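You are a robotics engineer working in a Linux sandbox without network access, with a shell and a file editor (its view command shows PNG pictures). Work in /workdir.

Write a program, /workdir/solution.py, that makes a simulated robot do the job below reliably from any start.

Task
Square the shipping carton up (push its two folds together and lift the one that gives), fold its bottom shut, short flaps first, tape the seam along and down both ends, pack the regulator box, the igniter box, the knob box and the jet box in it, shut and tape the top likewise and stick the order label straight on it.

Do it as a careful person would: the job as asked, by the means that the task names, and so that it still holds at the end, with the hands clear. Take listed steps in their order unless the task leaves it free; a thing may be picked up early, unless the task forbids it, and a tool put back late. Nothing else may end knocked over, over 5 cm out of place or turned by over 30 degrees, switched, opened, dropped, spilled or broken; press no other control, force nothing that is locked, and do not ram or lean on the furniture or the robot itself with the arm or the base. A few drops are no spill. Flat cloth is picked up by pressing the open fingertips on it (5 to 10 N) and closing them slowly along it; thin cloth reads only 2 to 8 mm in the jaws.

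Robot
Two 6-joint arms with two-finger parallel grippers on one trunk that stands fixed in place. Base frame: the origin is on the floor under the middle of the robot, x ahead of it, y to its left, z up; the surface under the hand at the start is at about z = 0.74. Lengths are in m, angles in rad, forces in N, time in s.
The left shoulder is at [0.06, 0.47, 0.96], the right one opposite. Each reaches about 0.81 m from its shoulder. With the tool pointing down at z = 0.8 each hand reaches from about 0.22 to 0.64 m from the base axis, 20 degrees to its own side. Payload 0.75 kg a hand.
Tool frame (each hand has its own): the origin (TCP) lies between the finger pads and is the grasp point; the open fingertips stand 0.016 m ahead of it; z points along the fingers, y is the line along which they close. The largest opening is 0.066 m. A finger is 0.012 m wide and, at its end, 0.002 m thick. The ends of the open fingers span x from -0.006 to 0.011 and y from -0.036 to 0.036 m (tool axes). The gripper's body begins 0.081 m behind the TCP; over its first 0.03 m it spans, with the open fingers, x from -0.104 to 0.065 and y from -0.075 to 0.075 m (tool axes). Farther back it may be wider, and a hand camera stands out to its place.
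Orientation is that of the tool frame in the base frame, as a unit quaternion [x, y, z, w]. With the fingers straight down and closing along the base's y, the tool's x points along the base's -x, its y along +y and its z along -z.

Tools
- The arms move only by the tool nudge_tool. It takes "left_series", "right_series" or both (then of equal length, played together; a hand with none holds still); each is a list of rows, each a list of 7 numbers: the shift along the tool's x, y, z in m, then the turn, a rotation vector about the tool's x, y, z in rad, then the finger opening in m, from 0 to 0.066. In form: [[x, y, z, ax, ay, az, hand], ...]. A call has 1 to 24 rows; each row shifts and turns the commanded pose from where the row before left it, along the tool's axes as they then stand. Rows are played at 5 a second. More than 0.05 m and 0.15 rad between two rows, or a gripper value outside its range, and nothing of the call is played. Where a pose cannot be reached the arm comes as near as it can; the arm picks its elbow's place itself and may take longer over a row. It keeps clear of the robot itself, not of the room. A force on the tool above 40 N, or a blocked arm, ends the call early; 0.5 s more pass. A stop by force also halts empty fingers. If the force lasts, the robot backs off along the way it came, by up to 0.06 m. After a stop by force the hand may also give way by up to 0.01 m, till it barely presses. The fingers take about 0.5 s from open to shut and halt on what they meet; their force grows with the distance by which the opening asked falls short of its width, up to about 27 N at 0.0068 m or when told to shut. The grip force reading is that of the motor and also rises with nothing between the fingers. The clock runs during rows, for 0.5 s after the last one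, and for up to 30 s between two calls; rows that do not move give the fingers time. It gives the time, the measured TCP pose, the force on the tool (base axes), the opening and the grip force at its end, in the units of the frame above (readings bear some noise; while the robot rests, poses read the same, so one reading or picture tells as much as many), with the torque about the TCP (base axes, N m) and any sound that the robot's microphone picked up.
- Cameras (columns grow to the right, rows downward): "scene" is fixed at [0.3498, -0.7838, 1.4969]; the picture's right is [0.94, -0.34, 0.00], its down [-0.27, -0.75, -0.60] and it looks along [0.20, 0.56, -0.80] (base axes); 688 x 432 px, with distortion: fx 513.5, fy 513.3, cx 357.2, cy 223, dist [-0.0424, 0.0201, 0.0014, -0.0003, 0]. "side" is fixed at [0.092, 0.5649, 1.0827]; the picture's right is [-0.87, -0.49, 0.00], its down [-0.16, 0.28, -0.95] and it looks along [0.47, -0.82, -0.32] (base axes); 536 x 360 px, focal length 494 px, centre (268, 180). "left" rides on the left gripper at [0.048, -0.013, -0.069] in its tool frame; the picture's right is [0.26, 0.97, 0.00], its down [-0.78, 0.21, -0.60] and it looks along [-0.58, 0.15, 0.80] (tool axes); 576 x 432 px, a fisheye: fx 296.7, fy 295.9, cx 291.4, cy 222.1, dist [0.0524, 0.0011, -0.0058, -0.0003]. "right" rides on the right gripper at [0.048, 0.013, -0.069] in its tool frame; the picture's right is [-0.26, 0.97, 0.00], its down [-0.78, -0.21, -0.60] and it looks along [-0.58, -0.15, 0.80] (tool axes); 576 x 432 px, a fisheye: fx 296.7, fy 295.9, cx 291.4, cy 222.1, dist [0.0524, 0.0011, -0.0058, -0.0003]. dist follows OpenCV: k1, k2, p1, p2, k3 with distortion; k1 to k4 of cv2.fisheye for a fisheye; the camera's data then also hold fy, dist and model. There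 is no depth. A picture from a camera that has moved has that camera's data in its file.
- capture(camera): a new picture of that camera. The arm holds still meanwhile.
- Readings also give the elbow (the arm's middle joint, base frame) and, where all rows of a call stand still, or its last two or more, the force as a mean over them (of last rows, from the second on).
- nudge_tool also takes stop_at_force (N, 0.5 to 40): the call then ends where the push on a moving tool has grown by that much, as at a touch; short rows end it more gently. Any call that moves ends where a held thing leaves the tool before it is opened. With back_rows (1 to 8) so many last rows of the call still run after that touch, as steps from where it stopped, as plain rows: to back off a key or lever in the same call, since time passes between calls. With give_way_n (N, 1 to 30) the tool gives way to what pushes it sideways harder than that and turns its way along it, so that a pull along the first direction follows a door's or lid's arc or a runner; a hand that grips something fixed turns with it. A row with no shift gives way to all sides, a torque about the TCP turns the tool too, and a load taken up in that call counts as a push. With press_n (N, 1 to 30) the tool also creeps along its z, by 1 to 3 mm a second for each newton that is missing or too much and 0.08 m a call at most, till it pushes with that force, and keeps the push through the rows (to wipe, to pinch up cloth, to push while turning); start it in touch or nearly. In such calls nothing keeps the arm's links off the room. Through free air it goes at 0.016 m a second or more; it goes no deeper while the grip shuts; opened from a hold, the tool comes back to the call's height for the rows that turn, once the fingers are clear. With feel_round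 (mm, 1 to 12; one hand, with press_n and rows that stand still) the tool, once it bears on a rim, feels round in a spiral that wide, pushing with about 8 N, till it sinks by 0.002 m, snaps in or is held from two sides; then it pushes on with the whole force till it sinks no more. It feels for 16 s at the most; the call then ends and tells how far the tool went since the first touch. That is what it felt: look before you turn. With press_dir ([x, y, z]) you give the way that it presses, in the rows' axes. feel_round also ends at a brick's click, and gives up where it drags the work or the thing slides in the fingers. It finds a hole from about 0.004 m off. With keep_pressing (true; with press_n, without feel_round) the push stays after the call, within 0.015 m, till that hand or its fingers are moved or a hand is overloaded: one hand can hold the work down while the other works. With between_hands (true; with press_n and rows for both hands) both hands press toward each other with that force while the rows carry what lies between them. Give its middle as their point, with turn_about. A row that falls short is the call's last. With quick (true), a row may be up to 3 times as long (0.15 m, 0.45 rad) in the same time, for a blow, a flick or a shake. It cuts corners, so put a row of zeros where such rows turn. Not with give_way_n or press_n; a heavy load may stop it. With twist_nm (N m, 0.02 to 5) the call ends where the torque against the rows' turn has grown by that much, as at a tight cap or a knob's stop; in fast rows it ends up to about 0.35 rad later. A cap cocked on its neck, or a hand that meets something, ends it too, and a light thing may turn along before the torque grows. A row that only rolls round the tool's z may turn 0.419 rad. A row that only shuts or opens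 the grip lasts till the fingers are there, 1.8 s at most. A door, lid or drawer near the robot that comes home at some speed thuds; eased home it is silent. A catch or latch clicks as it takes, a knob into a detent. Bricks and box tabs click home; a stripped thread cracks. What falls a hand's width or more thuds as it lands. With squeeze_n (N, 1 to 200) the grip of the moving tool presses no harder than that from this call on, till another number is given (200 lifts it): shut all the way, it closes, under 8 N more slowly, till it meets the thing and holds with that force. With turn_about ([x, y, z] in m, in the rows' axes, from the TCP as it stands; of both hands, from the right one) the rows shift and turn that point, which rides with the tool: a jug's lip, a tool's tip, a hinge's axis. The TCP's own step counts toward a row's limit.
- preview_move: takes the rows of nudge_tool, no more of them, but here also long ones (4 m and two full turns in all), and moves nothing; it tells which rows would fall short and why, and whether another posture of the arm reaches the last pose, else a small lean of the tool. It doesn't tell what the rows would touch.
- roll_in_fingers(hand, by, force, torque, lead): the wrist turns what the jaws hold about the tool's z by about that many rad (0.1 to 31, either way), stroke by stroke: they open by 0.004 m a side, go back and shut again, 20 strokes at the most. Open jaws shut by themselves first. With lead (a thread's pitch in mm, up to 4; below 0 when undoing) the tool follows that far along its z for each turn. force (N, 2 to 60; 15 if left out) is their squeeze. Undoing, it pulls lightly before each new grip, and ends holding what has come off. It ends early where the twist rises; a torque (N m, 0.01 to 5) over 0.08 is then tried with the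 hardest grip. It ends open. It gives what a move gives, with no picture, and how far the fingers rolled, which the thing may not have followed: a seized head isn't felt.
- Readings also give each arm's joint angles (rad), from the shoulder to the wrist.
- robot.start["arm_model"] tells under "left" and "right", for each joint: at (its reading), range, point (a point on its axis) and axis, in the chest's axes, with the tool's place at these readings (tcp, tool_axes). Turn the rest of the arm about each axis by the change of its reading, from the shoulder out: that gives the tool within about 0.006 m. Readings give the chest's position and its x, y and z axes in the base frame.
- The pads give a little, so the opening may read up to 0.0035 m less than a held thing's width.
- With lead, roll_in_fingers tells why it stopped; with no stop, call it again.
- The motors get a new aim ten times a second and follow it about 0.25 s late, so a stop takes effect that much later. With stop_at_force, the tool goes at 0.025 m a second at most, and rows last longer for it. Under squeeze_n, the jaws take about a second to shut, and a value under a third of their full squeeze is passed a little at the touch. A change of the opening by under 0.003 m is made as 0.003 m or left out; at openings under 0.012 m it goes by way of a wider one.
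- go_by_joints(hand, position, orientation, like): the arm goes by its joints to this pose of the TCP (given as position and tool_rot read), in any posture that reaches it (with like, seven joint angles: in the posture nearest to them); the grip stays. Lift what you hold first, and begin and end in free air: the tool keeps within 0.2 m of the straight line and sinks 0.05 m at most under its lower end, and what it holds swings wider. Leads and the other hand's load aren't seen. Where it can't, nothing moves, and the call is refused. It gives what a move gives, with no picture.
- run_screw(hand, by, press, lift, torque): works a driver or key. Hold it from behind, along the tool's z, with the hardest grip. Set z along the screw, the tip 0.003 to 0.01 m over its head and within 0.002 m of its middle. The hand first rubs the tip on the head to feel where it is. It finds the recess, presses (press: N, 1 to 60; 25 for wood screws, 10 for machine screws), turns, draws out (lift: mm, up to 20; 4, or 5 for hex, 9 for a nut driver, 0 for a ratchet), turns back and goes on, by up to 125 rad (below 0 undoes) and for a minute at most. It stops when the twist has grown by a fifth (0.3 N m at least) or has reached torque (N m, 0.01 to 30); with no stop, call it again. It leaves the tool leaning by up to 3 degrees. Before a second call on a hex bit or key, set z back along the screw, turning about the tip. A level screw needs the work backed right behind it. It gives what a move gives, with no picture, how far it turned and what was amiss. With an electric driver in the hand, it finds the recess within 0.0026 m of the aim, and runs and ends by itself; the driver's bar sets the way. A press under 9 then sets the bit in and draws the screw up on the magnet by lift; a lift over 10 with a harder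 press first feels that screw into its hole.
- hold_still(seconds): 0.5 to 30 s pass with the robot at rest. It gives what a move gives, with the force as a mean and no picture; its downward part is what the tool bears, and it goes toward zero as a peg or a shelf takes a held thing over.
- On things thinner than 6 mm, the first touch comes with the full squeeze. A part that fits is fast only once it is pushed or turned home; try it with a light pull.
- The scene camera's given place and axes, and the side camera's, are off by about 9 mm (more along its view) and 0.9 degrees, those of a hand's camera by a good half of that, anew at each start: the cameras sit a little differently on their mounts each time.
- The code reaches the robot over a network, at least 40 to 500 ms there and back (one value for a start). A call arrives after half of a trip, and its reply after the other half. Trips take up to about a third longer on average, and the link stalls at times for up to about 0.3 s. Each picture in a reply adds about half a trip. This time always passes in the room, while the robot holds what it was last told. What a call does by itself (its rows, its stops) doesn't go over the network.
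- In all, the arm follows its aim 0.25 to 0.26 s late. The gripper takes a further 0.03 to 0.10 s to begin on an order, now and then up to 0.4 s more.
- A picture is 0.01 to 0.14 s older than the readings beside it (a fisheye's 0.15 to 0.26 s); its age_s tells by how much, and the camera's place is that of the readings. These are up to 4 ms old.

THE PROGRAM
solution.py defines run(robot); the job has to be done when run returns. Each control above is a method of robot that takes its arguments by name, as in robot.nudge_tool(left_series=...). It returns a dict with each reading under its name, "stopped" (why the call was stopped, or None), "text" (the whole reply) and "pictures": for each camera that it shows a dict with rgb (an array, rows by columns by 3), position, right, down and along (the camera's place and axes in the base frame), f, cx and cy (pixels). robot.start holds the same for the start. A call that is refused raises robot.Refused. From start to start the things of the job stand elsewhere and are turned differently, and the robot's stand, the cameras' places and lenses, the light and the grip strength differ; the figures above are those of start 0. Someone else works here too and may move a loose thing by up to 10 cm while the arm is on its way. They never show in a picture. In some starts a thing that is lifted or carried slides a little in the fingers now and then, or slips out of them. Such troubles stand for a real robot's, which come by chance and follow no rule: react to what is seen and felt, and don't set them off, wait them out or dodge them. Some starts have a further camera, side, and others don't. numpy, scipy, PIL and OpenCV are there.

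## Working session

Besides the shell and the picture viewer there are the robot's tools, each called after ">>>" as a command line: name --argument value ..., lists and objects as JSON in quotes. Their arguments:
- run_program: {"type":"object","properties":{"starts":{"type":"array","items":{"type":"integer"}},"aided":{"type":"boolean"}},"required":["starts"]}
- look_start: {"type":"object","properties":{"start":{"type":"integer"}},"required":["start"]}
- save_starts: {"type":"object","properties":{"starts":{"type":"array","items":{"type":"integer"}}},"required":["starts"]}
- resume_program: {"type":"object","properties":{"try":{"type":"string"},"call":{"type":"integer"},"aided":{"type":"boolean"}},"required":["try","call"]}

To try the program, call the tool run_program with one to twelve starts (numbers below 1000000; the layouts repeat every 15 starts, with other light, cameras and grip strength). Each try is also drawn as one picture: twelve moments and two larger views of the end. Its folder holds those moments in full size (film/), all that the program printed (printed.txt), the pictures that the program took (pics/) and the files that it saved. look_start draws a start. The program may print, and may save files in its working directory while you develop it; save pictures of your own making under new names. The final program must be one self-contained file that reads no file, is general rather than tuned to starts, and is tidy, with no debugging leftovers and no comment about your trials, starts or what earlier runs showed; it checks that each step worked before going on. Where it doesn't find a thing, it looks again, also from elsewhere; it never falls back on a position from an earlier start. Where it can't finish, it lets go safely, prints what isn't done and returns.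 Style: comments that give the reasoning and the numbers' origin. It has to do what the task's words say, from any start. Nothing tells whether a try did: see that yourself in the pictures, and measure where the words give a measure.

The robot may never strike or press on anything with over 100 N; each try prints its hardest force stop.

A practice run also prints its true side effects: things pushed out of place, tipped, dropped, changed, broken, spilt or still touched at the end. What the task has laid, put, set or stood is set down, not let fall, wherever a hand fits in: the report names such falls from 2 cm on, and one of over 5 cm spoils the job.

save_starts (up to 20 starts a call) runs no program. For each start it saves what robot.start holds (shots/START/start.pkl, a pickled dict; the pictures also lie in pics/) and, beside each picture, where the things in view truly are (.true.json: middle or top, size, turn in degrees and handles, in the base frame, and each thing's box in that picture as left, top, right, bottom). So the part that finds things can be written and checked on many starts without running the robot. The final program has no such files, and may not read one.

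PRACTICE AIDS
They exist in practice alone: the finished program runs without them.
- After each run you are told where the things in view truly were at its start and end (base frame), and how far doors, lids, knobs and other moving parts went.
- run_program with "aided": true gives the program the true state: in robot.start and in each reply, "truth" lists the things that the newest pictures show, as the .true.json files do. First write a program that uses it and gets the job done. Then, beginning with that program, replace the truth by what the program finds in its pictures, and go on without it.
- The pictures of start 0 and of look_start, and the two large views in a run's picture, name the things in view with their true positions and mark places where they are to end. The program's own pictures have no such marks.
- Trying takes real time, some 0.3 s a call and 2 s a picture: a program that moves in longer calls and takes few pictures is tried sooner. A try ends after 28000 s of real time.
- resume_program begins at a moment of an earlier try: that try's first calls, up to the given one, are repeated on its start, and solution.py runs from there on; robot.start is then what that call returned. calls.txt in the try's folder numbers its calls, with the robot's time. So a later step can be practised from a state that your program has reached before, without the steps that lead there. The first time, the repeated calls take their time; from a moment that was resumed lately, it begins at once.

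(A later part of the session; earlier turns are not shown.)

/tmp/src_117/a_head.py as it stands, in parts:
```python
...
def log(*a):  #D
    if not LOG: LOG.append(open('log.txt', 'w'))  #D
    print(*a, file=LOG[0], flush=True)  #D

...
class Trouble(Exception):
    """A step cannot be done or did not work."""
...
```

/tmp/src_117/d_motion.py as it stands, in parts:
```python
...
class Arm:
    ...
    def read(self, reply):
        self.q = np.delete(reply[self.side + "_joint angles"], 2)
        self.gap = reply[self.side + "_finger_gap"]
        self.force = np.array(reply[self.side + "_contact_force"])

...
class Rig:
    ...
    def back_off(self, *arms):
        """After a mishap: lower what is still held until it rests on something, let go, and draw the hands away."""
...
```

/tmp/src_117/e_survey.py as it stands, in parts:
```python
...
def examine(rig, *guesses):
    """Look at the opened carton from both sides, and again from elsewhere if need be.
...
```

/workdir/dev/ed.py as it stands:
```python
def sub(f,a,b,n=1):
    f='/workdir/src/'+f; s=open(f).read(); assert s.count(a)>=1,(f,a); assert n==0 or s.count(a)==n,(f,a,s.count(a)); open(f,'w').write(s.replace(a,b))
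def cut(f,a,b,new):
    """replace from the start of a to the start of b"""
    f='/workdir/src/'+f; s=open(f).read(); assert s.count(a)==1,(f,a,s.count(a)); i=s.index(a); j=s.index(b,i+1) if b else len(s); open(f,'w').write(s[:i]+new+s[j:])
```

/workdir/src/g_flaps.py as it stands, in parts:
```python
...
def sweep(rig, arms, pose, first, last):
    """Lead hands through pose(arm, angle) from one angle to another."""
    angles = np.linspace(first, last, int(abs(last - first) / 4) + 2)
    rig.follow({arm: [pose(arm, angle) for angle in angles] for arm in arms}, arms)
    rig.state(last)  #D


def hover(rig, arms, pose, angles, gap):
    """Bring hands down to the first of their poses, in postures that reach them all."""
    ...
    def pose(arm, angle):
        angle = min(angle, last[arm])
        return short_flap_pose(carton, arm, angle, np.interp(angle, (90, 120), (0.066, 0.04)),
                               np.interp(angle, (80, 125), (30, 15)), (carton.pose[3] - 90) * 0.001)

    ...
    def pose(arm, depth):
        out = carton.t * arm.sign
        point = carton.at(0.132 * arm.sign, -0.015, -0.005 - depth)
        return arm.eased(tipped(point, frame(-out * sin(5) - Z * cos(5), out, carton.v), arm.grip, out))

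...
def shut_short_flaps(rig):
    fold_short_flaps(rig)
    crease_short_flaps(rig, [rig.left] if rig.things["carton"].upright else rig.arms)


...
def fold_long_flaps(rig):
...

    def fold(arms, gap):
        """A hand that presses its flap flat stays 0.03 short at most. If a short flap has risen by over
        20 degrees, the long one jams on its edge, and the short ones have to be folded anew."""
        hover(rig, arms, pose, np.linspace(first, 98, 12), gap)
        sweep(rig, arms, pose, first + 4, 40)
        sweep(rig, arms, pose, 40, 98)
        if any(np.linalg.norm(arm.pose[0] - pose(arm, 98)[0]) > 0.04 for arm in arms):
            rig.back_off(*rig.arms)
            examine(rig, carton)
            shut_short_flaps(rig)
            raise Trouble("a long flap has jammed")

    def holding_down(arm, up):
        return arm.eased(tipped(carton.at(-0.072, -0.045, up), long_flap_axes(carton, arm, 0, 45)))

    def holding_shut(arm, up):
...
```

```bash
cd /workdir; RUN=125_start1034 dev/lg | grep -v "locate\|scores\|^shot" | sed 's/; regulator.*//; s/; igniter.*//' | cut -c1-170 | awk '/not to be made/{exit} 1' | tail -n +12 | grep -v "^travel" | head -150
```

```text
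1179 l [0.413 -0.012 0.924] miss [24 13 17] [0 -2 2] F [0 21 12] g 0.0
 >> 40 [0.438, -0.013, 0.793] -36.0 90 bbf=90 btf=-23 fbf=90 ftf=13 lbf=90 ltf=69 lw=92 rtf=123 rw=92
 ~ 1183 carton [-10 -5 -1] 3
1183 l [0.419 -0.018 0.903] miss [37 15 54] [-2 -4 3] F [2 1 -2] g 0.0 stopped in row 15 (left hand): the force on the tool passed its limit at 42 N (the reading
stopped in row 15 (left hand): the force on the tool passed its limit at 42 N (the readings are from after the stop); the commanded pose is now the measured one [array([0
1183 l [0.419 -0.018 0.903] miss [0 0 0] [0 0 0] F [2 1 -2] g 0.0 stopped in row 15 (left hand): the force on the tool passed its limit at 42 N (the reading
 >> 98 [0.428, -0.018, 0.792] -33.0 90 bbf=90 btf=-22 fbf=90 ftf=11 lbf=90 ltf=68 lw=92 rtf=124 rw=92
jaws [('l', 19.2)]
jaws [('r', 19.8)]
1188 l [0.422 -0.014 0.92] miss [0 1 8] [0 0 0] F [0 0 -3] g 19.8
1190 l [0.398 0.008 0.969] miss [-3 -3 1] [0 0 -1] F [4 -6 0] g 20.0
1192 l [0.365 0.051 1.029] miss [-2 0 -1] [0 0 0] F [5 -7 -1] g 20.0
 ~ 1193 rtf 124>114
1193 r [0.418 -0.165 0.837] miss [1 2 1] [0 -1 0] F [9 4 -3] g 20.0
 ~ 1195 rtf 114>94
1195 r [0.444 -0.187 0.88] miss [-2 1 -2] [-1 1 0] F [-1 0 -4] g 20.0
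1198 r [0.444 -0.189 1.031] miss [1 -2 1] [0 0 0] F [-2 -1 -5] g 20.0
1202 l [0.361 0.492 1.198] miss [-2 3 -4] [-1 0 0] F [4 0 4] g 20.0
1208 r [0.364 -0.509 1.193] miss [-1 -4 -3] [1 0 0] F [5 1 5] g 20.0
1212 l [0.317 0.103 1.017] miss [4 2 -5] [1 0 0] F [-4 5 -1] g 65.6
1217 r [0.318 -0.258 1.02] miss [2 2 0] [-1 0 -1] F [0 -1 3] g 65.5
 flaps [88 1 88 -17 58]
 >> truth [0.424, -0.021, 0.792] -33.0 90 btf=-19 fbf=90 lbf=90 ltf=68 lw=92 rbf=90 rtf=87 rw=92
1225 l [0.266 -0.03 0.989] miss [1 -3 0] [0 0 0] F [-2 8 -2] g 39.6
1228 r [0.472 -0.164 0.988] miss [1 -2 -1] [0 0 0] F [-12 -6 -4] g 39.5
1230 l [0.267 -0.027 0.929] miss [3 0 0] [0 0 0] F [0 -1 2] g 39.6
1230 r [0.471 -0.161 0.927] miss [-1 1 -2] [0 0 0] F [-6 -4 0] g 39.5
1231 l [0.263 -0.027 0.926] miss [-2 0 -2] [0 0 0] F [0 -3 3] g 39.6
1231 r [0.472 -0.162 0.93] miss [1 0 1] [0 0 0] F [-10 -6 0] g 39.5
1236 l [0.318 -0.062 0.908] miss [0 1 2] [0 0 0] F [-3 9 0] g 39.6
1236 r [0.418 -0.126 0.905] miss [0 0 -1] [0 0 0] F [10 7 0] g 39.5
 >> 50 [0.424, -0.021, 0.792] -33.0 90 btf=-19 fbf=90 lbf=90 ltf=68 lw=92 rbf=90 rtf=87 rw=92
 ~ 1240 ltf 68>109; rtf 87>96
1240 l [0.315 -0.059 0.85] miss [6 -1 7] [-1 -1 0] F [0 7 2] g 38.9
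1240 r [0.409 -0.119 0.855] miss [-3 3 2] [0 0 0] F [2 1 3] g 39.3
 >> 120 [0.424, -0.021, 0.792] -33.0 90 btf=-19 fbf=90 lbf=90 ltf=109 lw=92 rbf=90 rtf=96 rw=92
 ~ 1245 ltf 109>68; rtf 96>87
1245 l [0.314 -0.061 0.914] miss [0 0 3] [0 0 0] F [4 -10 0] g 39.6
1245 r [0.421 -0.129 0.909] miss [-1 -1 -2] [-1 0 0] F [-8 -4 -1] g 39.5
 >> 45 [0.424, -0.021, 0.792] -33.0 90 btf=-19 fbf=90 lbf=90 ltf=68 lw=92 rbf=90 rtf=87 rw=92
1247 l [0.313 -0.06 0.964] miss [-2 0 3] [0 0 -1] F [1 0 -4] g 39.6
1247 r [0.422 -0.129 0.96] miss [1 -1 -1] [0 0 0] F [-1 -1 -4] g 39.5
1249 l [0.277 -0.051 0.964] miss [1 0 0] [0 0 0] F [-5 13 -4] g 63.6
1251 l [0.274 -0.052 0.903] miss [-2 -1 -1] [0 0 0] F [1 -3 3] g 63.6
1252 l [0.275 -0.05 0.903] miss [-1 0 -1] [0 0 0] F [-4 12 -2] g 63.6
 ~ 1256 ltf 68>110
1256 l [0.279 -0.052 0.832] miss [4 -2 8] [0 -1 0] F [-2 -2 11] g 63.7
 >> 0.064 [0.424, -0.021, 0.792] -33.0 90 btf=-19 fbf=90 lbf=90 ltf=110 lw=92 rbf=90 rtf=87 rw=92
 ~ 1258 carton [-1 4 0] 1
1258 l [0.275 -0.048 0.833] miss [8 -3 10] [-1 -1 0] F [6 -13 2] g 45.4
 >> 0.045 [0.423, -0.017, 0.792] -32.0 90 btf=-19 fbf=90 lbf=90 ltf=116 lw=92 rbf=90 rtf=87 rw=92
 ~ 1260 regulator box [-3 3 0] 1; knob box [-4 2 0] 0; ltf 116>126
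1260 l [0.268 -0.044 0.833] miss [6 -3 10] [-1 -1 0] F [6 -13 2] g 31.8
 >> 0.03 [0.42, -0.015, 0.792] -32.0 90 btf=-19 fbf=90 ftf=2 lbf=90 ltf=126 lw=92 rbf=90 rtf=87 rw=92
1261 l [0.265 -0.042 0.833] miss [8 -3 10] [-1 -1 0] F [6 -12 1] g 30.9
 >> 0.02 [0.418, -0.013, 0.792] -32.0 90 btf=-19 fbf=90 ftf=2 lbf=90 ltf=126 lw=92 rbf=90 rtf=87 rw=92
1263 l [0.262 -0.04 0.834] miss [7 -4 12] [-1 -1 0] F [7 -12 2] g 30.9
 >> 0.014 [0.415, -0.011, 0.792] -32.0 90 btf=-19 fbf=90 ftf=2 lbf=90 ltf=126 lw=92 rbf=90 rtf=87 rw=92
STALLED crease
 ~ 1295 carton [11 -11 -1] -2
1295 l [0.276 -0.052 0.833] miss [0 -2 9] [0 -1 0] F [-7 13 8] g 63.7
 >> 0.064 [0.423, -0.02, 0.792] -34.0 90 btf=-19 fbf=90 ftf=3 lbf=90 ltf=111 lw=92 rbf=90 rtf=87 rw=92
 ~ 1301 ltf 111>76
1301 l [0.277 -0.05 0.95] miss [2 0 0] [0 0 0] F [0 2 -3] g 63.7
 >> 0.064 [0.423, -0.02, 0.792] -34.0 90 btf=-19 fbf=90 ftf=2 lbf=90 ltf=76 lw=92 rbf=90 rtf=86 rw=92
MISHAP a long flap has jammed
jaws [('l', 63.7)]
jaws [('r', 59.5)]
1305 l [0.28 -0.051 0.962] miss [2 -1 0] [0 0 0] F [-4 14 -4] g 63.7
1307 l [0.273 -0.046 1.02] miss [-1 1 -1] [1 0 0] F [3 -9 2] g 63.7
1309 l [0.259 -0.011 1.031] miss [0 0 2] [0 0 0] F [3 -12 3] g 63.7
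1310 r [0.422 -0.129 0.983] miss [-1 0 0] [0 0 0] F [-1 -1 -4] g 59.5
1313 r [0.443 -0.144 1.038] miss [1 0 2] [0 0 0] F [-12 -6 -5] g 59.5
1314 r [0.443 -0.144 1.037] miss [0 0 -1] [0 0 0] F [-9 -5 -3] g 59.5
1319 l [0.367 0.492 1.195] miss [4 3 -7] [-1 1 0] F [4 0 5] g 63.7
1322 r [0.366 -0.507 1.194] miss [1 -2 -2] [1 0 0] F [5 -1 5] g 59.5
1327 l [0.3 0.086 1.012] miss [-2 2 -2] [1 0 0] F [-3 6 -1] g 63.7
1332 r [0.306 -0.278 1.012] miss [1 -1 0] [-1 0 0] F [0 0 3] g 65.5
 flaps [89 2 91 -18 90]
 >> truth [0.423, -0.02, 0.792] -34.0 90 bbf=90 btf=-19 fbf=90 ftf=2 lbf=90 ltf=76 lw=92 rbf=90 rtf=86 rw=92
1338 l [0.201 -0.001 0.923] miss [1 0 -1] [0 0 0] F [-1 8 0] g 63.7
1343 r [0.502 -0.228 0.923] miss [0 2 -1] [0 0 0] F [-15 -1 0] g 65.5
taped [0.3 0 0] False
AGAIN shut and tape the top
1349 r [0.41 -0.177 0.975] miss [0 0 -2] [0 0 0] F [10 4 0] g 0.0
1351 r [0.411 -0.177 0.918] miss [1 0 1] [0 0 0] F [2 1 3] g 0.0
 ~ 1355 rtf 86>124
1355 r [0.408 -0.174 0.825] miss [-3 4 8] [0 0 0] F [-3 -2 14] g 0.0
 >> [0.423, -0.02, 0.792] -34.0 90 bbf=90 btf=-19 fbf=90 ftf=2 lbf=90 ltf=76 lw=92 rtf=124 rw=92
1358 l [0.408 0.006 0.978] miss [-1 3 -1] [0 0 0] F [-5 8 -2] g 0.0
1359 l [0.408 0 0.919] miss [-2 -2 -1] [0 0 0] F [2 -1 3] g 0.0
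1360 l [0.411 0.002 0.921] miss [1 0 2] [0 0 0] F [4 -4 -2] g 0.0
 ~ 1365 carton [-8 -2 1] 3
1365 l [0.394 -0.034 0.914] miss [16 10 7] [1 -1 1] F [-1 16 6] g 0.0
 >> 40 [0.415, -0.022, 0.793] -31.0 90 bbf=90 btf=-19 fbf=90 ftf=20 lbf=90 ltf=77 lw=92 rtf=124 rw=92
 ~ 1370 carton [-1 -5 -1] 1
1370 l [0.404 -0.043 0.9] miss [32 10 51] [-3 -3 3] F [-2 5 6] g 0.0 stopped in row 17 (left hand): the force on the tool passed its limit at 40 N (the reading
stopped in row 17 (left hand): the force on the tool passed its limit at 40 N (the readings are from after the stop); the commanded pose is now the measured one [array([1
1370 l [0.404 -0.043 0.9] miss [0 0 0] [0 0 0] F [-2 5 6] g 0.0 stopped in row 17 (left hand): the force on the tool passed its limit at 40 N (the reading
 >> 98 [0.414, -0.027, 0.792] -30.0 90 bbf=90 btf=-19 fbf=90 ftf=24 lbf=90 ltf=79 lw=92 rtf=124 rw=92
 ~ 1371 carton [-3 -5 0] 0
jaws [('l', 19.3)]
jaws [('r', 20.0)]
1374 l [0.407 -0.037 0.9] miss [-1 2 -10] [1 1 0] F [1 -1 -9] g 19.7
 ~ 1377 carton [-25 15 0] 6
1377 l [0.385 -0.019 0.902] miss [-1 -6 -47] [2 2 -1] F [0 1 -1] g 19.9 stopped in row 7 (left hand): the force on the tool passed its limit at 40 N (the readings
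stopped in row 7 (left hand): the force on the tool passed its limit at 40 N (the readings are from after the stop); the commanded pose is now the measured one [array([1.
 ~ 1378 rtf 123>112
1378 r [0.402 -0.166 0.839] miss [0 0 0] [0 0 0] F [7 3 -2] g 20.0
 ~ 1380 rtf 112>91
1380 r [0.434 -0.187 0.888] miss [2 -1 5] [0 -1 0] F [-4 0 -2] g 20.0
1383 r [0.435 -0.188 1.025] miss [1 -1 -6] [0 1 0] F [-2 0 -3] g 20.0
 ~ 1388 carton [80 459 29] 39
1388 l [0.363 0.494 1.198] miss [0 5 -4] [-1 0 0] F [5 -1 5] g 20.0
1394 r [0.365 -0.509 1.195] miss [0 -3 -2] [1 0 0] F [5 -1 5] g 20.0
1398 l [0.303 0.082 1.017] miss [3 -2 -3] [1 0 0] F [-4 6 -3] g 65.6
 ~ 1399 regulator box [132 457 5] 55
1403 r [0.307 -0.277 1.015] miss [4 1 -3] [-1 0 0] F [1 -1 3] g 65.6
1407 l [0.249 0.055 1.072] miss [1 0 -2] [0 0 0] F [-2 7 -4] g 65.6
1410 r [0.249 -0.248 1.073] miss [-2 0 -1] [-1 0 0] F [1 1 -4] g 65.6
1414 l [0.365 0.122 1.046] miss [1 1 -1] [0 0 0] F [-5 3 -1] g 65.6
1419 r [0.367 -0.314 1.042] miss [-1 2 1] [1 0 0] F [-7 0 -2] g 65.6
```

```bash
cd /workdir; python3 - <<'E'
exec(open('/workdir/dev/ed.py').read())
cut('g_flaps.py','''    def fold(arms, gap):''','''    def holding_down''','''    def fold(arms, gap):
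        """If a short flap has risen by over 10 degrees, the long one jams on its edge before 25 degrees.
        That leaves the hand 0.035 short at 60 degrees; it goes back before it would dent the card."""
        hover(rig, arms, pose, np.linspace(first, 98, 12), gap)
        sweep(rig, arms, pose, first + 4, 60)
        log("fold lag", [round(np.linalg.norm(arm.pose[0] - pose(arm, 60)[0]) * 1000) for arm in arms])  #D
        if any(np.linalg.norm(arm.pose[0] - pose(arm, 60)[0]) > 0.027 for arm in arms):
            sweep(rig, arms, pose, 60, first)
            rig.back_off(*rig.arms)
            examine(rig, carton)
            shut_short_flaps(rig)
            raise Trouble("a long flap has jammed")
        sweep(rig, arms, pose, 60, 98)

''')
E
dev/cfg "('121',15)" 17 dev/all.py
```

```text
(no output)
```

>>> resume_program --try "121_start1034" --call 495 --aided true

```text
start 1034: the program ran to its end; ended at 1811 s after 321 calls; force stops 1, the hardest at 40 N; side effects: tg post1 tipped; tg post1 was pushed out of place; picture: runs/126_start1034/film.png
truly, at the start (base frame, m): shipping carton middle [0.428, -0.145, 0.742], turned -71.0 degrees; regulator box middle [0.356, 0.224, 0.759], turned 67.0 degrees; shipping carton inside top [0.386, -0.159, 0.828], turned -71.0 degrees; igniter box middle [0.318, 0.096, 0.755], turned 166.0 degrees; knob box middle [0.45, 0.053, 0.759], turned -161.0 degrees; jet box middle [0.475, 0.161, 0.753], turned -37.0 degrees; order label middle [0.576, 0.143, 0.815], turned -98.0 degrees; shipping carton front bottom flap middle [0.339, -0.175, 0.742], turned to 0.0 degrees (shut 90.0, open 0.0); shipping carton left bottom flap middle [0.331, -0.14, 0.749], turned to 0.0 degrees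 (shut 90.0, open 0.0); shipping carton left wall middle [0.417, -0.112, 0.749], turned to 2.0 degrees (shut 90.0, open 0.0); shipping carton back bottom flap middle [0.394, -0.336, 0.752], turned to 0.0 degrees (shut 90.0, open 0.0); shipping carton back wall middle [0.483, -0.306, 0.752], turned to 178.0 degrees (shut 90.0, open 0.0); shipping carton right bottom flap middle [0.409, -0.368, 0.745], turned to -0.0 degrees (shut 90.0, open 0.0); shipping carton left top flap middle [0.502, -0.083, 0.749], turned to 0.0 degrees (shut 90.0, open 0.0); shipping carton front top flap middle [0.517, -0.115, 0.742], turned to 0.0 degrees (shut 90.0, open 0.0); shipping carton back top flap middle [0.571, -0.275, 0.752], turned to 0.0 degrees (shut 90.0, open 0.0)
truly, at the end (base frame, m): igniter box middle [0.499, 0.329, 0.785], turned -72.0 degrees; order label middle [0.576, 0.143, 0.815], turned -98.0 degrees; shipping carton front top flap middle [0.471, 0.447, 0.923], turned to -1.6 degrees (shut 90.0, open 0.0); shipping carton left top flap middle [0.417, 0.347, 0.867], turned to 75.1 degrees (shut 90.0, open 0.0); shipping carton right top flap middle [0.568, 0.399, 0.869], turned to 73.3 degrees (shut 90.0, open 0.0); shipping carton left wall middle [0.372, 0.348, 0.811], turned to 91.9 degrees (shut 90.0, open 0.0); rack post middle [0.486, 0.506, 0.805], turned -88.0 degrees; shipping carton back top flap middle [0.523, 0.27, 0.875], turned to -22.2 degrees (shut 90.0, open 0.0)
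truly, parts that move: shipping carton front bottom flap turns from 90 (shut) to 0 (open) degrees: 0 at the start, 0 to 90 on the way, 89.9 at the end; shipping carton left bottom flap turns from 90 (shut) to 0 (open) degrees: 0 at the start, 0 to 89.7 on the way, 89.7 at the end; shipping carton left wall turns from 90 (shut) to 0 (open) degrees: 2 at the start, 2 to 92.2 on the way, 91.9 at the end; shipping carton back bottom flap turns from 90 (shut) to 0 (open) degrees: 0 at the start, 0 to 90 on the way, 89.8 at the end; shipping carton back wall turns from 90 (shut) to 0 (open) degrees: 178 at the start, 87.7 to 178 on the way, 88.1 at the end; shipping carton right bottom flap turns from 90 (shut) to 0 (open) degrees: -0 at the start, -0 to 89.7 on the way, 89.7 at the end; shipping carton left top flap turns from 90 (shut) to 0 (open) degrees: 0 at the start, 0 to 126.4 on the way, 75.1 at the end; shipping carton front top flap turns from 90 (shut) to 0 (open) degrees: 0 at the start, -27 to 21.8 on the way, -1.6 at the end
Mishap in 'shut and tape the top': a long flap has jammed
again: shut and tape the top
Mishap in 'shut and tape the top': the carton is not to be made out
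Mishap in 'shut and tape the top': the carton is not to be made out
again: shut and tape the top
Mishap in 'shut and tape the top': the carton is not to be made out
again: shut and tape the top
Mishap in 'shut and tape the top': the carton is not to be made out
again: shut and tape the top
Mishap in 'shut and tape the top': the carton is not to be made out
again: shut and tape the top
Mishap in 'shut and tape the top': the carton is not to be made out
again: shut and tape the top
Mishap in 'shut and tape the top': the carton is not to be made out
again: shut and tape the top
Mishap in 'shut and tape the top': the carton is not to be made out
again: shut and tape the top
Gave up: it did not work in 8 attempts. Not done: shut and tape the top; stick the label on; put the tape gun back
```

```bash
cd /workdir; RUN=126_start1034 dev/lg | grep -v "locate\|scores\|^shot" | sed 's/; regulator.*//; s/; igniter.*//' | cut -c1-170 | awk '/not to be made/{exit} 1' | grep -v "^travel" > /tmp/x.txt; grep -n "fold lag" -B4 -A14 /tmp/x.txt | cut -d- -f2-
```

```text
1175 l [0.448 0.048 0.91] miss [1 2 -1] [0 0 0] F [0 0 2] g 0.0
 ~ 1181 carton [-2 -9 1] 4
1182 l [0.413 -0.017 0.917] miss [31 16 30] [-1 -3 2] F [5 21 22] g 0.0
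 >> 60 [0.434, -0.015, 0.793] -35.0 90 bbf=90 btf=-23 fbf=90 ftf=14 lbf=90 ltf=70 lw=92 rtf=123 rw=92
13:fold lag [46]
 ~ 1188 carton [-7 1 -1] 2
1190 l [0.447 0.046 0.911] miss [0 0 0] [0 0 0] F [-1 1 2] g 0.0
 >> -42.19667661630669 [0.427, -0.014, 0.792] -33.0 90 bbf=90 btf=-23 fbf=90 ftf=4 lbf=90 ltf=68 lw=92 rtf=124 rw=92
jaws [('l', 20.0)]
 ~ 1193 carton [2 -6 0] -3
jaws [('r', 19.9)]
1194 l [0.447 0.046 0.921] miss [0 -1 1] [0 0 0] F [0 0 -4] g 20.0
1196 l [0.431 0.069 0.971] miss [1 -1 -1] [0 0 0] F [5 -6 -1] g 20.0
1198 l [0.413 0.09 1.029] miss [0 2 -1] [0 0 0] F [0 -1 -4] g 20.0
 ~ 1200 rtf 124>112
1200 r [0.414 -0.158 0.837] miss [-4 3 1] [0 0 0] F [7 4 -2] g 20.0
 ~ 1202 rtf 112>92
1202 r [0.441 -0.184 0.878] miss [-1 -3 -3] [0 1 0] F [0 0 -4] g 20.0
1204 r [0.44 -0.184 1.031] miss [-1 0 1] [0 0 0] F [-1 0 -3] g 20.0
-
1368 l [0.412 0.009 0.92] miss [2 0 0] [0 0 0] F [1 -2 1] g 0.0
 ~ 1374 carton [-14 -3 1] 5
1375 l [0.398 -0.031 0.902] miss [27 13 15] [0 -2 2] F [2 16 11] g 0.0
 >> 60 [0.409, -0.016, 0.793] -31.0 90 bbf=90 btf=-22 fbf=90 ftf=22 lbf=90 ltf=78 lw=92 rtf=124 rw=92
106:fold lag [34]
 ~ 1380 carton [-3 27 6] 2
1382 l [0.399 0.001 0.911] miss [-11 -9 -7] [0 1 -1] F [4 -18 -9] g 0.0
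 >> -32.707261471233906 [0.406, 0.011, 0.799] -29.0 92 bbf=90 btf=-22 fbf=90 ftf=9 lbf=90 ltf=76 lw=92 rtf=123 rw=92
jaws [('l', 20.6)]
 ~ 1389 carton [-4 -4 3] 0
jaws [('r', 15.6)]
1391 l [0.399 0.003 0.915] miss [-2 -1 -8] [1 0 0] F [5 -7 -13] g 20.4
 ~ 1393 carton [-14 7 1] 2
1393 l [0.384 0.01 0.916] miss [2 -16 -49] [1 2 0] F [-1 -1 -2] g 20.3 stopped in row 6 (left hand): the force on the tool passed its limit at 40 N (the readings
stopped in row 6 (left hand): the force on the tool passed its limit at 40 N (the readings are from after the stop); the commanded pose is now the measured one [array([0.
 ~ 1394 rtf 122>112
1394 r [0.389 -0.144 0.841] miss [0 0 1] [0 0 0] F [9 4 -2] g 20.0
 ~ 1396 rtf 112>88
1396 r [0.419 -0.168 0.883] miss [1 -2 -2] [-1 0 0] F [-2 0 -4] g 20.0
```

```bash
cd /workdir; python3 - <<'E'
exec(open('/workdir/dev/ed.py').read())
cut('g_flaps.py','''    def fold(arms, gap):''','''    def holding_down''','''    def fold(arms, gap):
        """If a short flap has risen by over 10 degrees, the long one jams on its edge before 25 degrees.
        That leaves the hand 0.02 or more short at 40 degrees; it goes back before it would pierce the card."""
        hover(rig, arms, pose, np.linspace(first, 98, 12), gap)
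        sweep(rig, arms, pose, first + 4, 40)
        log("fold lag", [round(np.linalg.norm(arm.pose[0] - pose(arm, 40)[0]) * 1000) for arm in arms])  #D
        if any(np.linalg.norm(arm.pose[0] - pose(arm, 40)[0]) > 0.025 for arm in arms):
            sweep(rig, arms, pose, 40, first)
            rig.back_off(*rig.arms)
            examine(rig, carton)
            shut_short_flaps(rig)
            raise Trouble("a long flap has jammed")
        sweep(rig, arms, pose, 40, 98)

''')
E
dev/cfg None 99
for r in 1028 1031; do echo == $r; RUN=121_start$r dev/lg | grep -n "STEP\|MISHAP\|AGAIN\|^stopped\|stroke\|taped\|roller" | cut -c1-150; done
```

```text
== 1028
1:STEP 0 find the things
61:STEP 1 make room
120:STEP 2 square the carton
166:STEP 3 stand it bottom up
189:STEP 4 place it for taping
209:STEP 5 fold the short bottom flaps
240:stopped in row 4 (left hand): the held thing left the tool; the commanded pose is now the measured one [array([1.13, 0.68, 1.03, -0.07, 1.34, 2.08
245:stopped in row 3 (right hand): the held thing left the tool; the commanded pose is now the measured one [array([1.14, 0.66, 1.07, -0.07, 1.32, 2.0
250:stopped in row 3 (left hand): the held thing left the tool; the commanded pose is now the measured one [array([1.14, 0.64, 1.1 , -0.07, 1.3 , 2.08
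275:STEP 6 shut and tape the bottom
309:stopped in row 5 (right hand): the force on the tool passed its limit at 43 N (the readings are from after the stop); the commanded pose is now th
310:MISHAP gun stopped in row 5 (right hand): the force on the tool passed its limit at 43 N (the readings are from after the stop); the commanded pos
337: roller 13 7 seam 0 tilt 2.5 0.92 48 0.34
341: roller 2 2 seam 0 tilt 1.1 0.94 48 0.34
373:stroke rip | rip rip, rip rip, rip rip, rip, rip rip | rip rip | | 0.106 0.0
399:taped [1 1 1] True
401:STEP 7 turn the carton over
439:STEP 8 place it for packing
460:STEP 9 open its top wide
486:STEP 10 pack the regulator box
527:STEP 11 pack the igniter box
567:STEP 12 pack the knob box
608:STEP 13 pack the jet box
648:STEP 14 place it for taping again
669:STEP 15 fold the short top flaps
692:stopped in row 4 (left hand): the held thing left the tool; the commanded pose is now the measured one [array([1.15, 0.76, 1.18, -0.07, 1.12, 2.15
695:stopped in row 4 (left hand): the held thing left the tool; the commanded pose is now the measured one [array([1.16, 0.74, 1.24, -0.06, 1.09, 2.16
698:stopped in row 4 (left hand): the held thing left the tool; the commanded pose is now the measured one [array([1.16, 0.73, 1.25, -0.06, 1.09, 2.16
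720:STEP 16 shut and tape the top
768: roller 5 -1 seam -2 tilt 2.5 0.93 48 0.29
771: roller -2 4 seam -2 tilt -0.4 0.94 48 0.27
798:stroke rip | rip rip, rip, rip rip, rip rip, rip | | | 0.112 0.0
824:taped [0.96 0 1] False
825:AGAIN shut and tape the top
856: roller 12 1 seam 0 tilt 3.9 0.91 48 0.01
860: roller -1 -1 seam 0 tilt 0.4 0.94 48 0.01
888:stroke rip | rip rip, rip rip, rip rip, rip rip | | | 0.112 0.0
914:taped [1 0 1] False
915:AGAIN shut and tape the top
947: roller 15 6 seam 0 tilt 4.3 0.91 49 0.01
950: roller -2 -1 seam 0 tilt -0.4 0.96 48 0.01
983:stroke rip | rip rip, rip rip, rip rip, rip, rip rip | rip rip | snap, rip | 0.106 0.0
1009:taped [1 1 1] True
1011:STEP 17 stick the label on
1059:STEP 18 put the tape gun back
== 1031
1:STEP 0 find the things
61:STEP 1 make room
174:STEP 2 square the carton
183:stopped in row 14 (right hand): the force on the tool passed its limit at 48 N (the readings are from after the stop); the commanded pose is now t
232:STEP 3 stand it bottom up
254:STEP 4 place it for taping
274:AGAIN place it for taping
294:STEP 5 fold the short bottom flaps
327:stopped in row 4 (left hand): the held thing left the tool; the commanded pose is now the measured one [array([1.14, 0.62, 1.12, 0 , 1.28, 2.15]),
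332:stopped in row 2 (left hand): the held thing left the tool; the commanded pose is now the measured one [array([1.14, 0.62, 1.13, 0 , 1.28, 2.15]),
335:stopped in row 3 (left hand): the held thing left the tool; the commanded pose is now the measured one [array([1.14, 0.62, 1.13, -0.01, 1.28, 2.15
360:STEP 6 shut and tape the bottom
402: roller 4 3 seam -2 tilt 1.4 0.91 47 0.33
406: roller -3 -3 seam -2 tilt -0.7 0.91 47 0.33
439:stroke rip | rip rip rip, rip rip, rip rip, rip, rip | rip rip | rip | 0.1 0.0
465:taped [1 1 1] True
467:STEP 7 turn the carton over
505:STEP 8 place it for packing
526:STEP 9 open its top wide
552:STEP 10 pack the regulator box
591:STEP 11 pack the igniter box
631:STEP 12 pack the knob box
670:STEP 13 pack the jet box
710:STEP 14 place it for taping again
731:STEP 15 fold the short top flaps
754:stopped in row 4 (left hand): the held thing left the tool; the commanded pose is now the measured one [array([1.14, 0.75, 1.19, -0.02, 1.1 , 2.16
757:stopped in row 4 (left hand): the held thing left the tool; the commanded pose is now the measured one [array([1.14, 0.74, 1.23, -0.01, 1.09, 2.16
760:stopped in row 2 (left hand): the held thing left the tool; the commanded pose is now the measured one [array([1.14, 0.74, 1.24, -0.01, 1.08, 2.17
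762:stopped in row 1 (left hand): the held thing left the tool; the commanded pose is now the measured one [array([1.14, 0.74, 1.24, 0 , 1.09, 2.16])]
784:STEP 16 shut and tape the top
829: roller 12 0 seam -2 tilt 3.6 0.93 47 0.17
833: roller -3 2 seam -2 tilt -0.7 0.92 47 0.18
864:stroke rip | rip rip, rip, rip rip, rip rip, rip, rip | rip rip | rip | 0.1 0.0
890:taped [1 1 1] True
892:STEP 17 stick the label on
939:STEP 18 put the tape gun back
```

>>> run_program --starts '[1036,1037,1038,1039,1040,1041,1042,1043,1044,1045,1046,1047]'

```text
start 1036: the program ran to its end; ended at 1407 s after 640 calls; force stops 0; side effects: none; picture: runs/127_start1036/film.png
truly, at the start (base frame, m): shipping carton middle [0.404, -0.049, 0.742], turned -91.0 degrees; regulator box middle [0.357, 0.283, 0.759], turned -21.0 degrees; shipping carton inside top [0.36, -0.048, 0.828], turned -91.0 degrees; igniter box middle [0.485, 0.325, 0.755], turned 178.0 degrees; knob box middle [0.428, 0.171, 0.759], turned 69.0 degrees; jet box middle [0.328, 0.143, 0.753], turned 31.0 degrees; order label middle [0.567, 0.304, 0.815], turned -99.0 degrees; shipping carton left bottom flap middle [0.315, -0.011, 0.749], turned to 0.0 degrees (shut 90.0, open 0.0); shipping carton front bottom flap middle [0.311, -0.046, 0.742], turned to 0.0 degrees (shut 90.0, open 0.0); shipping carton left wall middle [0.405, -0.013, 0.749], turned to 2.0 degrees (shut 90.0, open 0.0); shipping carton back bottom flap middle [0.307, -0.216, 0.752], turned to 0.0 degrees (shut 90.0, open 0.0); shipping carton back wall middle [0.4, -0.218, 0.752], turned to 178.0 degrees (shut 90.0, open 0.0); shipping carton left top flap middle [0.495, -0.016, 0.749], turned to 0.0 degrees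 (shut 90.0, open 0.0); shipping carton front top flap middle [0.498, -0.051, 0.742], turned to 0.0 degrees (shut 90.0, open 0.0); shipping carton back top flap middle [0.494, -0.221, 0.752], turned to 0.0 degrees (shut 90.0, open 0.0); label feeder middle [0.592, 0.3, 0.777], turned -99.0 degrees
truly, at the end (base frame, m): shipping carton middle [0.461, 0.004, 0.792], turned -44.0 degrees; regulator box middle [0.449, -0.101, 0.766], turned 47.0 degrees; shipping carton inside top [0.401, -0.059, 0.748], turned -44.0 degrees; igniter box middle [0.448, -0.1, 0.8], turned -133.0 degrees; knob box middle [0.395, -0.054, 0.764], turned -133.0 degrees; jet box middle [0.397, -0.056, 0.796], turned 137.0 degrees; order label middle [0.431, -0.03, 0.845], turned -134.0 degrees; rack post middle [0.489, 0.543, 0.806], turned -90.0 degrees; rack post middle [0.489, 0.593, 0.806], turned -90.0 degrees; brass thumb nut middle [0.416, 0.593, 0.761], turned -90.0 degrees
truly, parts that move: shipping carton left bottom flap turns from 90 (shut) to 0 (open) degrees: 0 at the start, 0 to 168.3 on the way, 89.7 at the end; shipping carton front bottom flap turns from 90 (shut) to 0 (open) degrees: 0 at the start, -2.5 to 90.4 on the way, 90 at the end; shipping carton left wall turns from 90 (shut) to 0 (open) degrees: 2 at the start, 2 to 135 on the way, 87.9 at the end; shipping carton back bottom flap turns from 90 (shut) to 0 (open) degrees: 0 at the start, -3.5 to 90.4 on the way, 90 at the end; shipping carton back wall turns from 90 (shut) to 0 (open) degrees: 178 at the start, 45 to 178 on the way, 92.1 at the end; shipping carton left top flap turns from 90 (shut) to 0 (open) degrees: 0 at the start, 0 to 160.5 on the way, 90.7 at the end; shipping carton front top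 flap turns from 90 (shut) to 0 (open) degrees: 0 at the start, -52.8 to 90.3 on the way, 90.3 at the end; shipping carton back top flap turns from 90 (shut) to 0 (open) degrees: 0 at the start, -50.7 to 90.3 on the way, 89.9 at the end

start 1037: the program ran to its end; ended at 1378 s after 638 calls; force stops 0; side effects: none; picture: runs/127_start1037/film.png
truly, at the start (base frame, m): shipping carton middle [0.454, -0.184, 0.742], turned -90.0 degrees; regulator box middle [0.328, 0.07, 0.759], turned 77.0 degrees; shipping carton inside top [0.409, -0.184, 0.828], turned -90.0 degrees; igniter box middle [0.388, 0.163, 0.755], turned 3.0 degrees; knob box middle [0.499, -0.021, 0.759], turned -141.0 degrees; jet box middle [0.477, 0.196, 0.753], turned -156.0 degrees; order label middle [0.574, 0.092, 0.815], turned -90.0 degrees; shipping carton left bottom flap middle [0.364, -0.148, 0.749], turned to 0.0 degrees (shut 90.0, open 0.0); shipping carton front bottom flap middle [0.36, -0.184, 0.742], turned to 0.0 degrees (shut 90.0, open 0.0); shipping carton left wall middle [0.454, -0.148, 0.749], turned to 2.0 degrees (shut 90.0, open 0.0); shipping carton back bottom flap middle [0.36, -0.353, 0.752], turned to 0.0 degrees (shut 90.0, open 0.0); shipping carton left top flap middle [0.544, -0.148, 0.749], turned to 0.0 degrees (shut 90.0, open 0.0); shipping carton front top flap middle [0.548, -0.184, 0.742], turned to 0.0 degrees (shut 90.0, open 0.0); shipping carton back wall middle [0.454, -0.353, 0.752], turned to 178.0 degrees (shut 90.0, open 0.0); shipping carton right bottom flap middle [0.364, -0.389, 0.745], turned to -0.0 degrees (shut 90.0, open 0.0); shipping carton right wall middle [0.454, -0.389, 0.745], turned to 2.0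 degrees (shut 90.0, open 0.0)
truly, at the end (base frame, m): shipping carton middle [0.459, -0.001, 0.792], turned -44.0 degrees; regulator box middle [0.449, -0.108, 0.766], turned -134.0 degrees; shipping carton inside top [0.399, -0.064, 0.748], turned -44.0 degrees; igniter box middle [0.452, -0.114, 0.8], turned -133.0 degrees; knob box middle [0.39, -0.055, 0.764], turned -132.0 degrees; jet box middle [0.394, -0.057, 0.796], turned -41.0 degrees; order label middle [0.428, -0.032, 0.845], turned -137.0 degrees; rack post middle [0.489, 0.443, 0.806], turned -90.0 degrees; rack post middle [0.489, 0.393, 0.806], turned -90.0 degrees; brass thumb nut middle [0.36, 0.443, 0.761], turned -90.0 degrees; brass thumb nut middle [0.416, 0.443, 0.761], turned -90.0 degrees; brass thumb nut middle [0.304, 0.443, 0.761], turned -90.0 degrees; short burner tube middle [0.39, 0.514, 0.749], turned -89.0 degrees; short burner tube middle [0.39, 0.574, 0.749], turned -90.0 degrees
truly, parts that move: shipping carton left bottom flap turns from 90 (shut) to 0 (open) degrees: 0 at the start, 0 to 168.9 on the way, 89.7 at the end; shipping carton front bottom flap turns from 90 (shut) to 0 (open) degrees: 0 at the start, -2.3 to 90.4 on the way, 90 at the end; shipping carton left wall turns from 90 (shut) to 0 (open) degrees: 2 at the start, 2 to 135 on the way, 87.9 at the end; shipping carton back bottom flap turns from 90 (shut) to 0 (open) degrees: 0 at the start, -2.2 to 90.3 on the way, 90 at the end; shipping carton left top flap turns from 90 (shut) to 0 (open) degrees: 0 at the start, 0 to 158.6 on the way, 90 at the end; shipping carton front top flap turns from 90 (shut) to 0 (open) degrees: 0 at the start, -53.7 to 90.3 on the way, 90.3 at the end; shipping carton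 back wall turns from 90 (shut) to 0 (open) degrees: 178 at the start, 45 to 178 on the way, 92.1 at the end; shipping carton right bottom flap turns from 90 (shut) to 0 (open) degrees: -0 at the start, -0 to 158.1 on the way, 89.7 at the end

start 1038: the program ran to its end; ended at 1737 s after 697 calls; force stops 0; side effects: none; picture: runs/127_start1038/film.png
truly, at the start (base frame, m): shipping carton middle [0.454, -0.134, 0.742], turned -90.0 degrees; regulator box middle [0.306, 0.097, 0.759], turned -164.0 degrees; shipping carton inside top [0.409, -0.134, 0.828], turned -90.0 degrees; igniter box middle [0.399, 0.242, 0.755], turned -28.0 degrees; knob box middle [0.455, 0.037, 0.759], turned 141.0 degrees; jet box middle [0.523, 0.246, 0.753], turned -146.0 degrees; order label middle [0.574, 0.142, 0.815], turned -90.0 degrees; shipping carton front bottom flap middle [0.36, -0.134, 0.742], turned to 0.0 degrees (shut 90.0, open 0.0); shipping carton left bottom flap middle [0.364, -0.098, 0.749], turned to 0.0 degrees (shut 90.0, open 0.0); shipping carton left wall middle [0.454, -0.098, 0.749], turned to 2.0 degrees (shut 90.0, open 0.0); shipping carton back bottom flap middle [0.36, -0.303, 0.752], turned to 0.0 degrees (shut 90.0, open 0.0); shipping carton back wall middle [0.454, -0.303, 0.752], turned to 178.0 degrees (shut 90.0, open 0.0); shipping carton right bottom flap middle [0.364, -0.339, 0.745], turned to -0.0 degrees (shut 90.0, open 0.0); shipping carton left top flap middle [0.544, -0.098, 0.749], turned to 0.0 degrees (shut 90.0, open 0.0); shipping carton front top flap middle [0.548, -0.134, 0.742], turned to 0.0 degrees (shut 90.0, open 0.0); shipping carton right wall middle [0.454, -0.339, 0.745], turned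 to 2.0 degrees (shut 90.0, open 0.0)
truly, at the end (base frame, m): shipping carton middle [0.452, -0.006, 0.792], turned -40.0 degrees; regulator box middle [0.446, -0.117, 0.766], turned -131.0 degrees; shipping carton inside top [0.396, -0.072, 0.748], turned -40.0 degrees; igniter box middle [0.449, -0.118, 0.8], turned 49.0 degrees; knob box middle [0.391, -0.068, 0.764], turned -131.0 degrees; jet box middle [0.391, -0.07, 0.796], turned -41.0 degrees; order label middle [0.425, -0.038, 0.845], turned -131.0 degrees; rack post middle [0.489, 0.493, 0.806], turned -90.0 degrees; rack post middle [0.489, 0.443, 0.806], turned -90.0 degrees; brass thumb nut middle [0.36, 0.493, 0.761], turned -90.0 degrees; brass thumb nut middle [0.416, 0.493, 0.761], turned -90.0 degrees; brass thumb nut middle [0.304, 0.493, 0.761], turned -90.0 degrees; short burner tube middle [0.39, 0.564, 0.749], turned -89.0 degrees; parts board middle [0.399, 0.469, 0.753], turned -90.0 degrees
truly, parts that move: shipping carton front bottom flap turns from 90 (shut) to 0 (open) degrees: 0 at the start, -2.6 to 90.4 on the way, 90 at the end; shipping carton left bottom flap turns from 90 (shut) to 0 (open) degrees: 0 at the start, 0 to 158.6 on the way, 89.7 at the end; shipping carton left wall turns from 90 (shut) to 0 (open) degrees: 2 at the start, 2 to 135 on the way, 87.7 at the end; shipping carton back bottom flap turns from 90 (shut) to 0 (open) degrees: 0 at the start, -1.1 to 90.4 on the way, 90 at the end; shipping carton back wall turns from 90 (shut) to 0 (open) degrees: 178 at the start, 45 to 178 on the way, 92.3 at the end; shipping carton right bottom flap turns from 90 (shut) to 0 (open) degrees: -0 at the start, -0 to 159.4 on the way, 89.7 at the end; shipping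 carton left top flap turns from 90 (shut) to 0 (open) degrees: 0 at the start, 0 to 157.8 on the way, 90 at the end; shipping carton front top flap turns from 90 (shut) to 0 (open) degrees: 0 at the start, -52.3 to 90.3 on the way, 90.3 at the end
Mishap in 'make room': the regulator box was not gripped
again: make room
Mishap in 'make room': stopped in row 9 (left hand): the held thing left the tool; the commanded pose is now the measured one
again: make room

start 1039: the program ran to its end; ended at 1578 s after 630 calls; force stops 0; side effects: none; picture: runs/127_start1039/film.png
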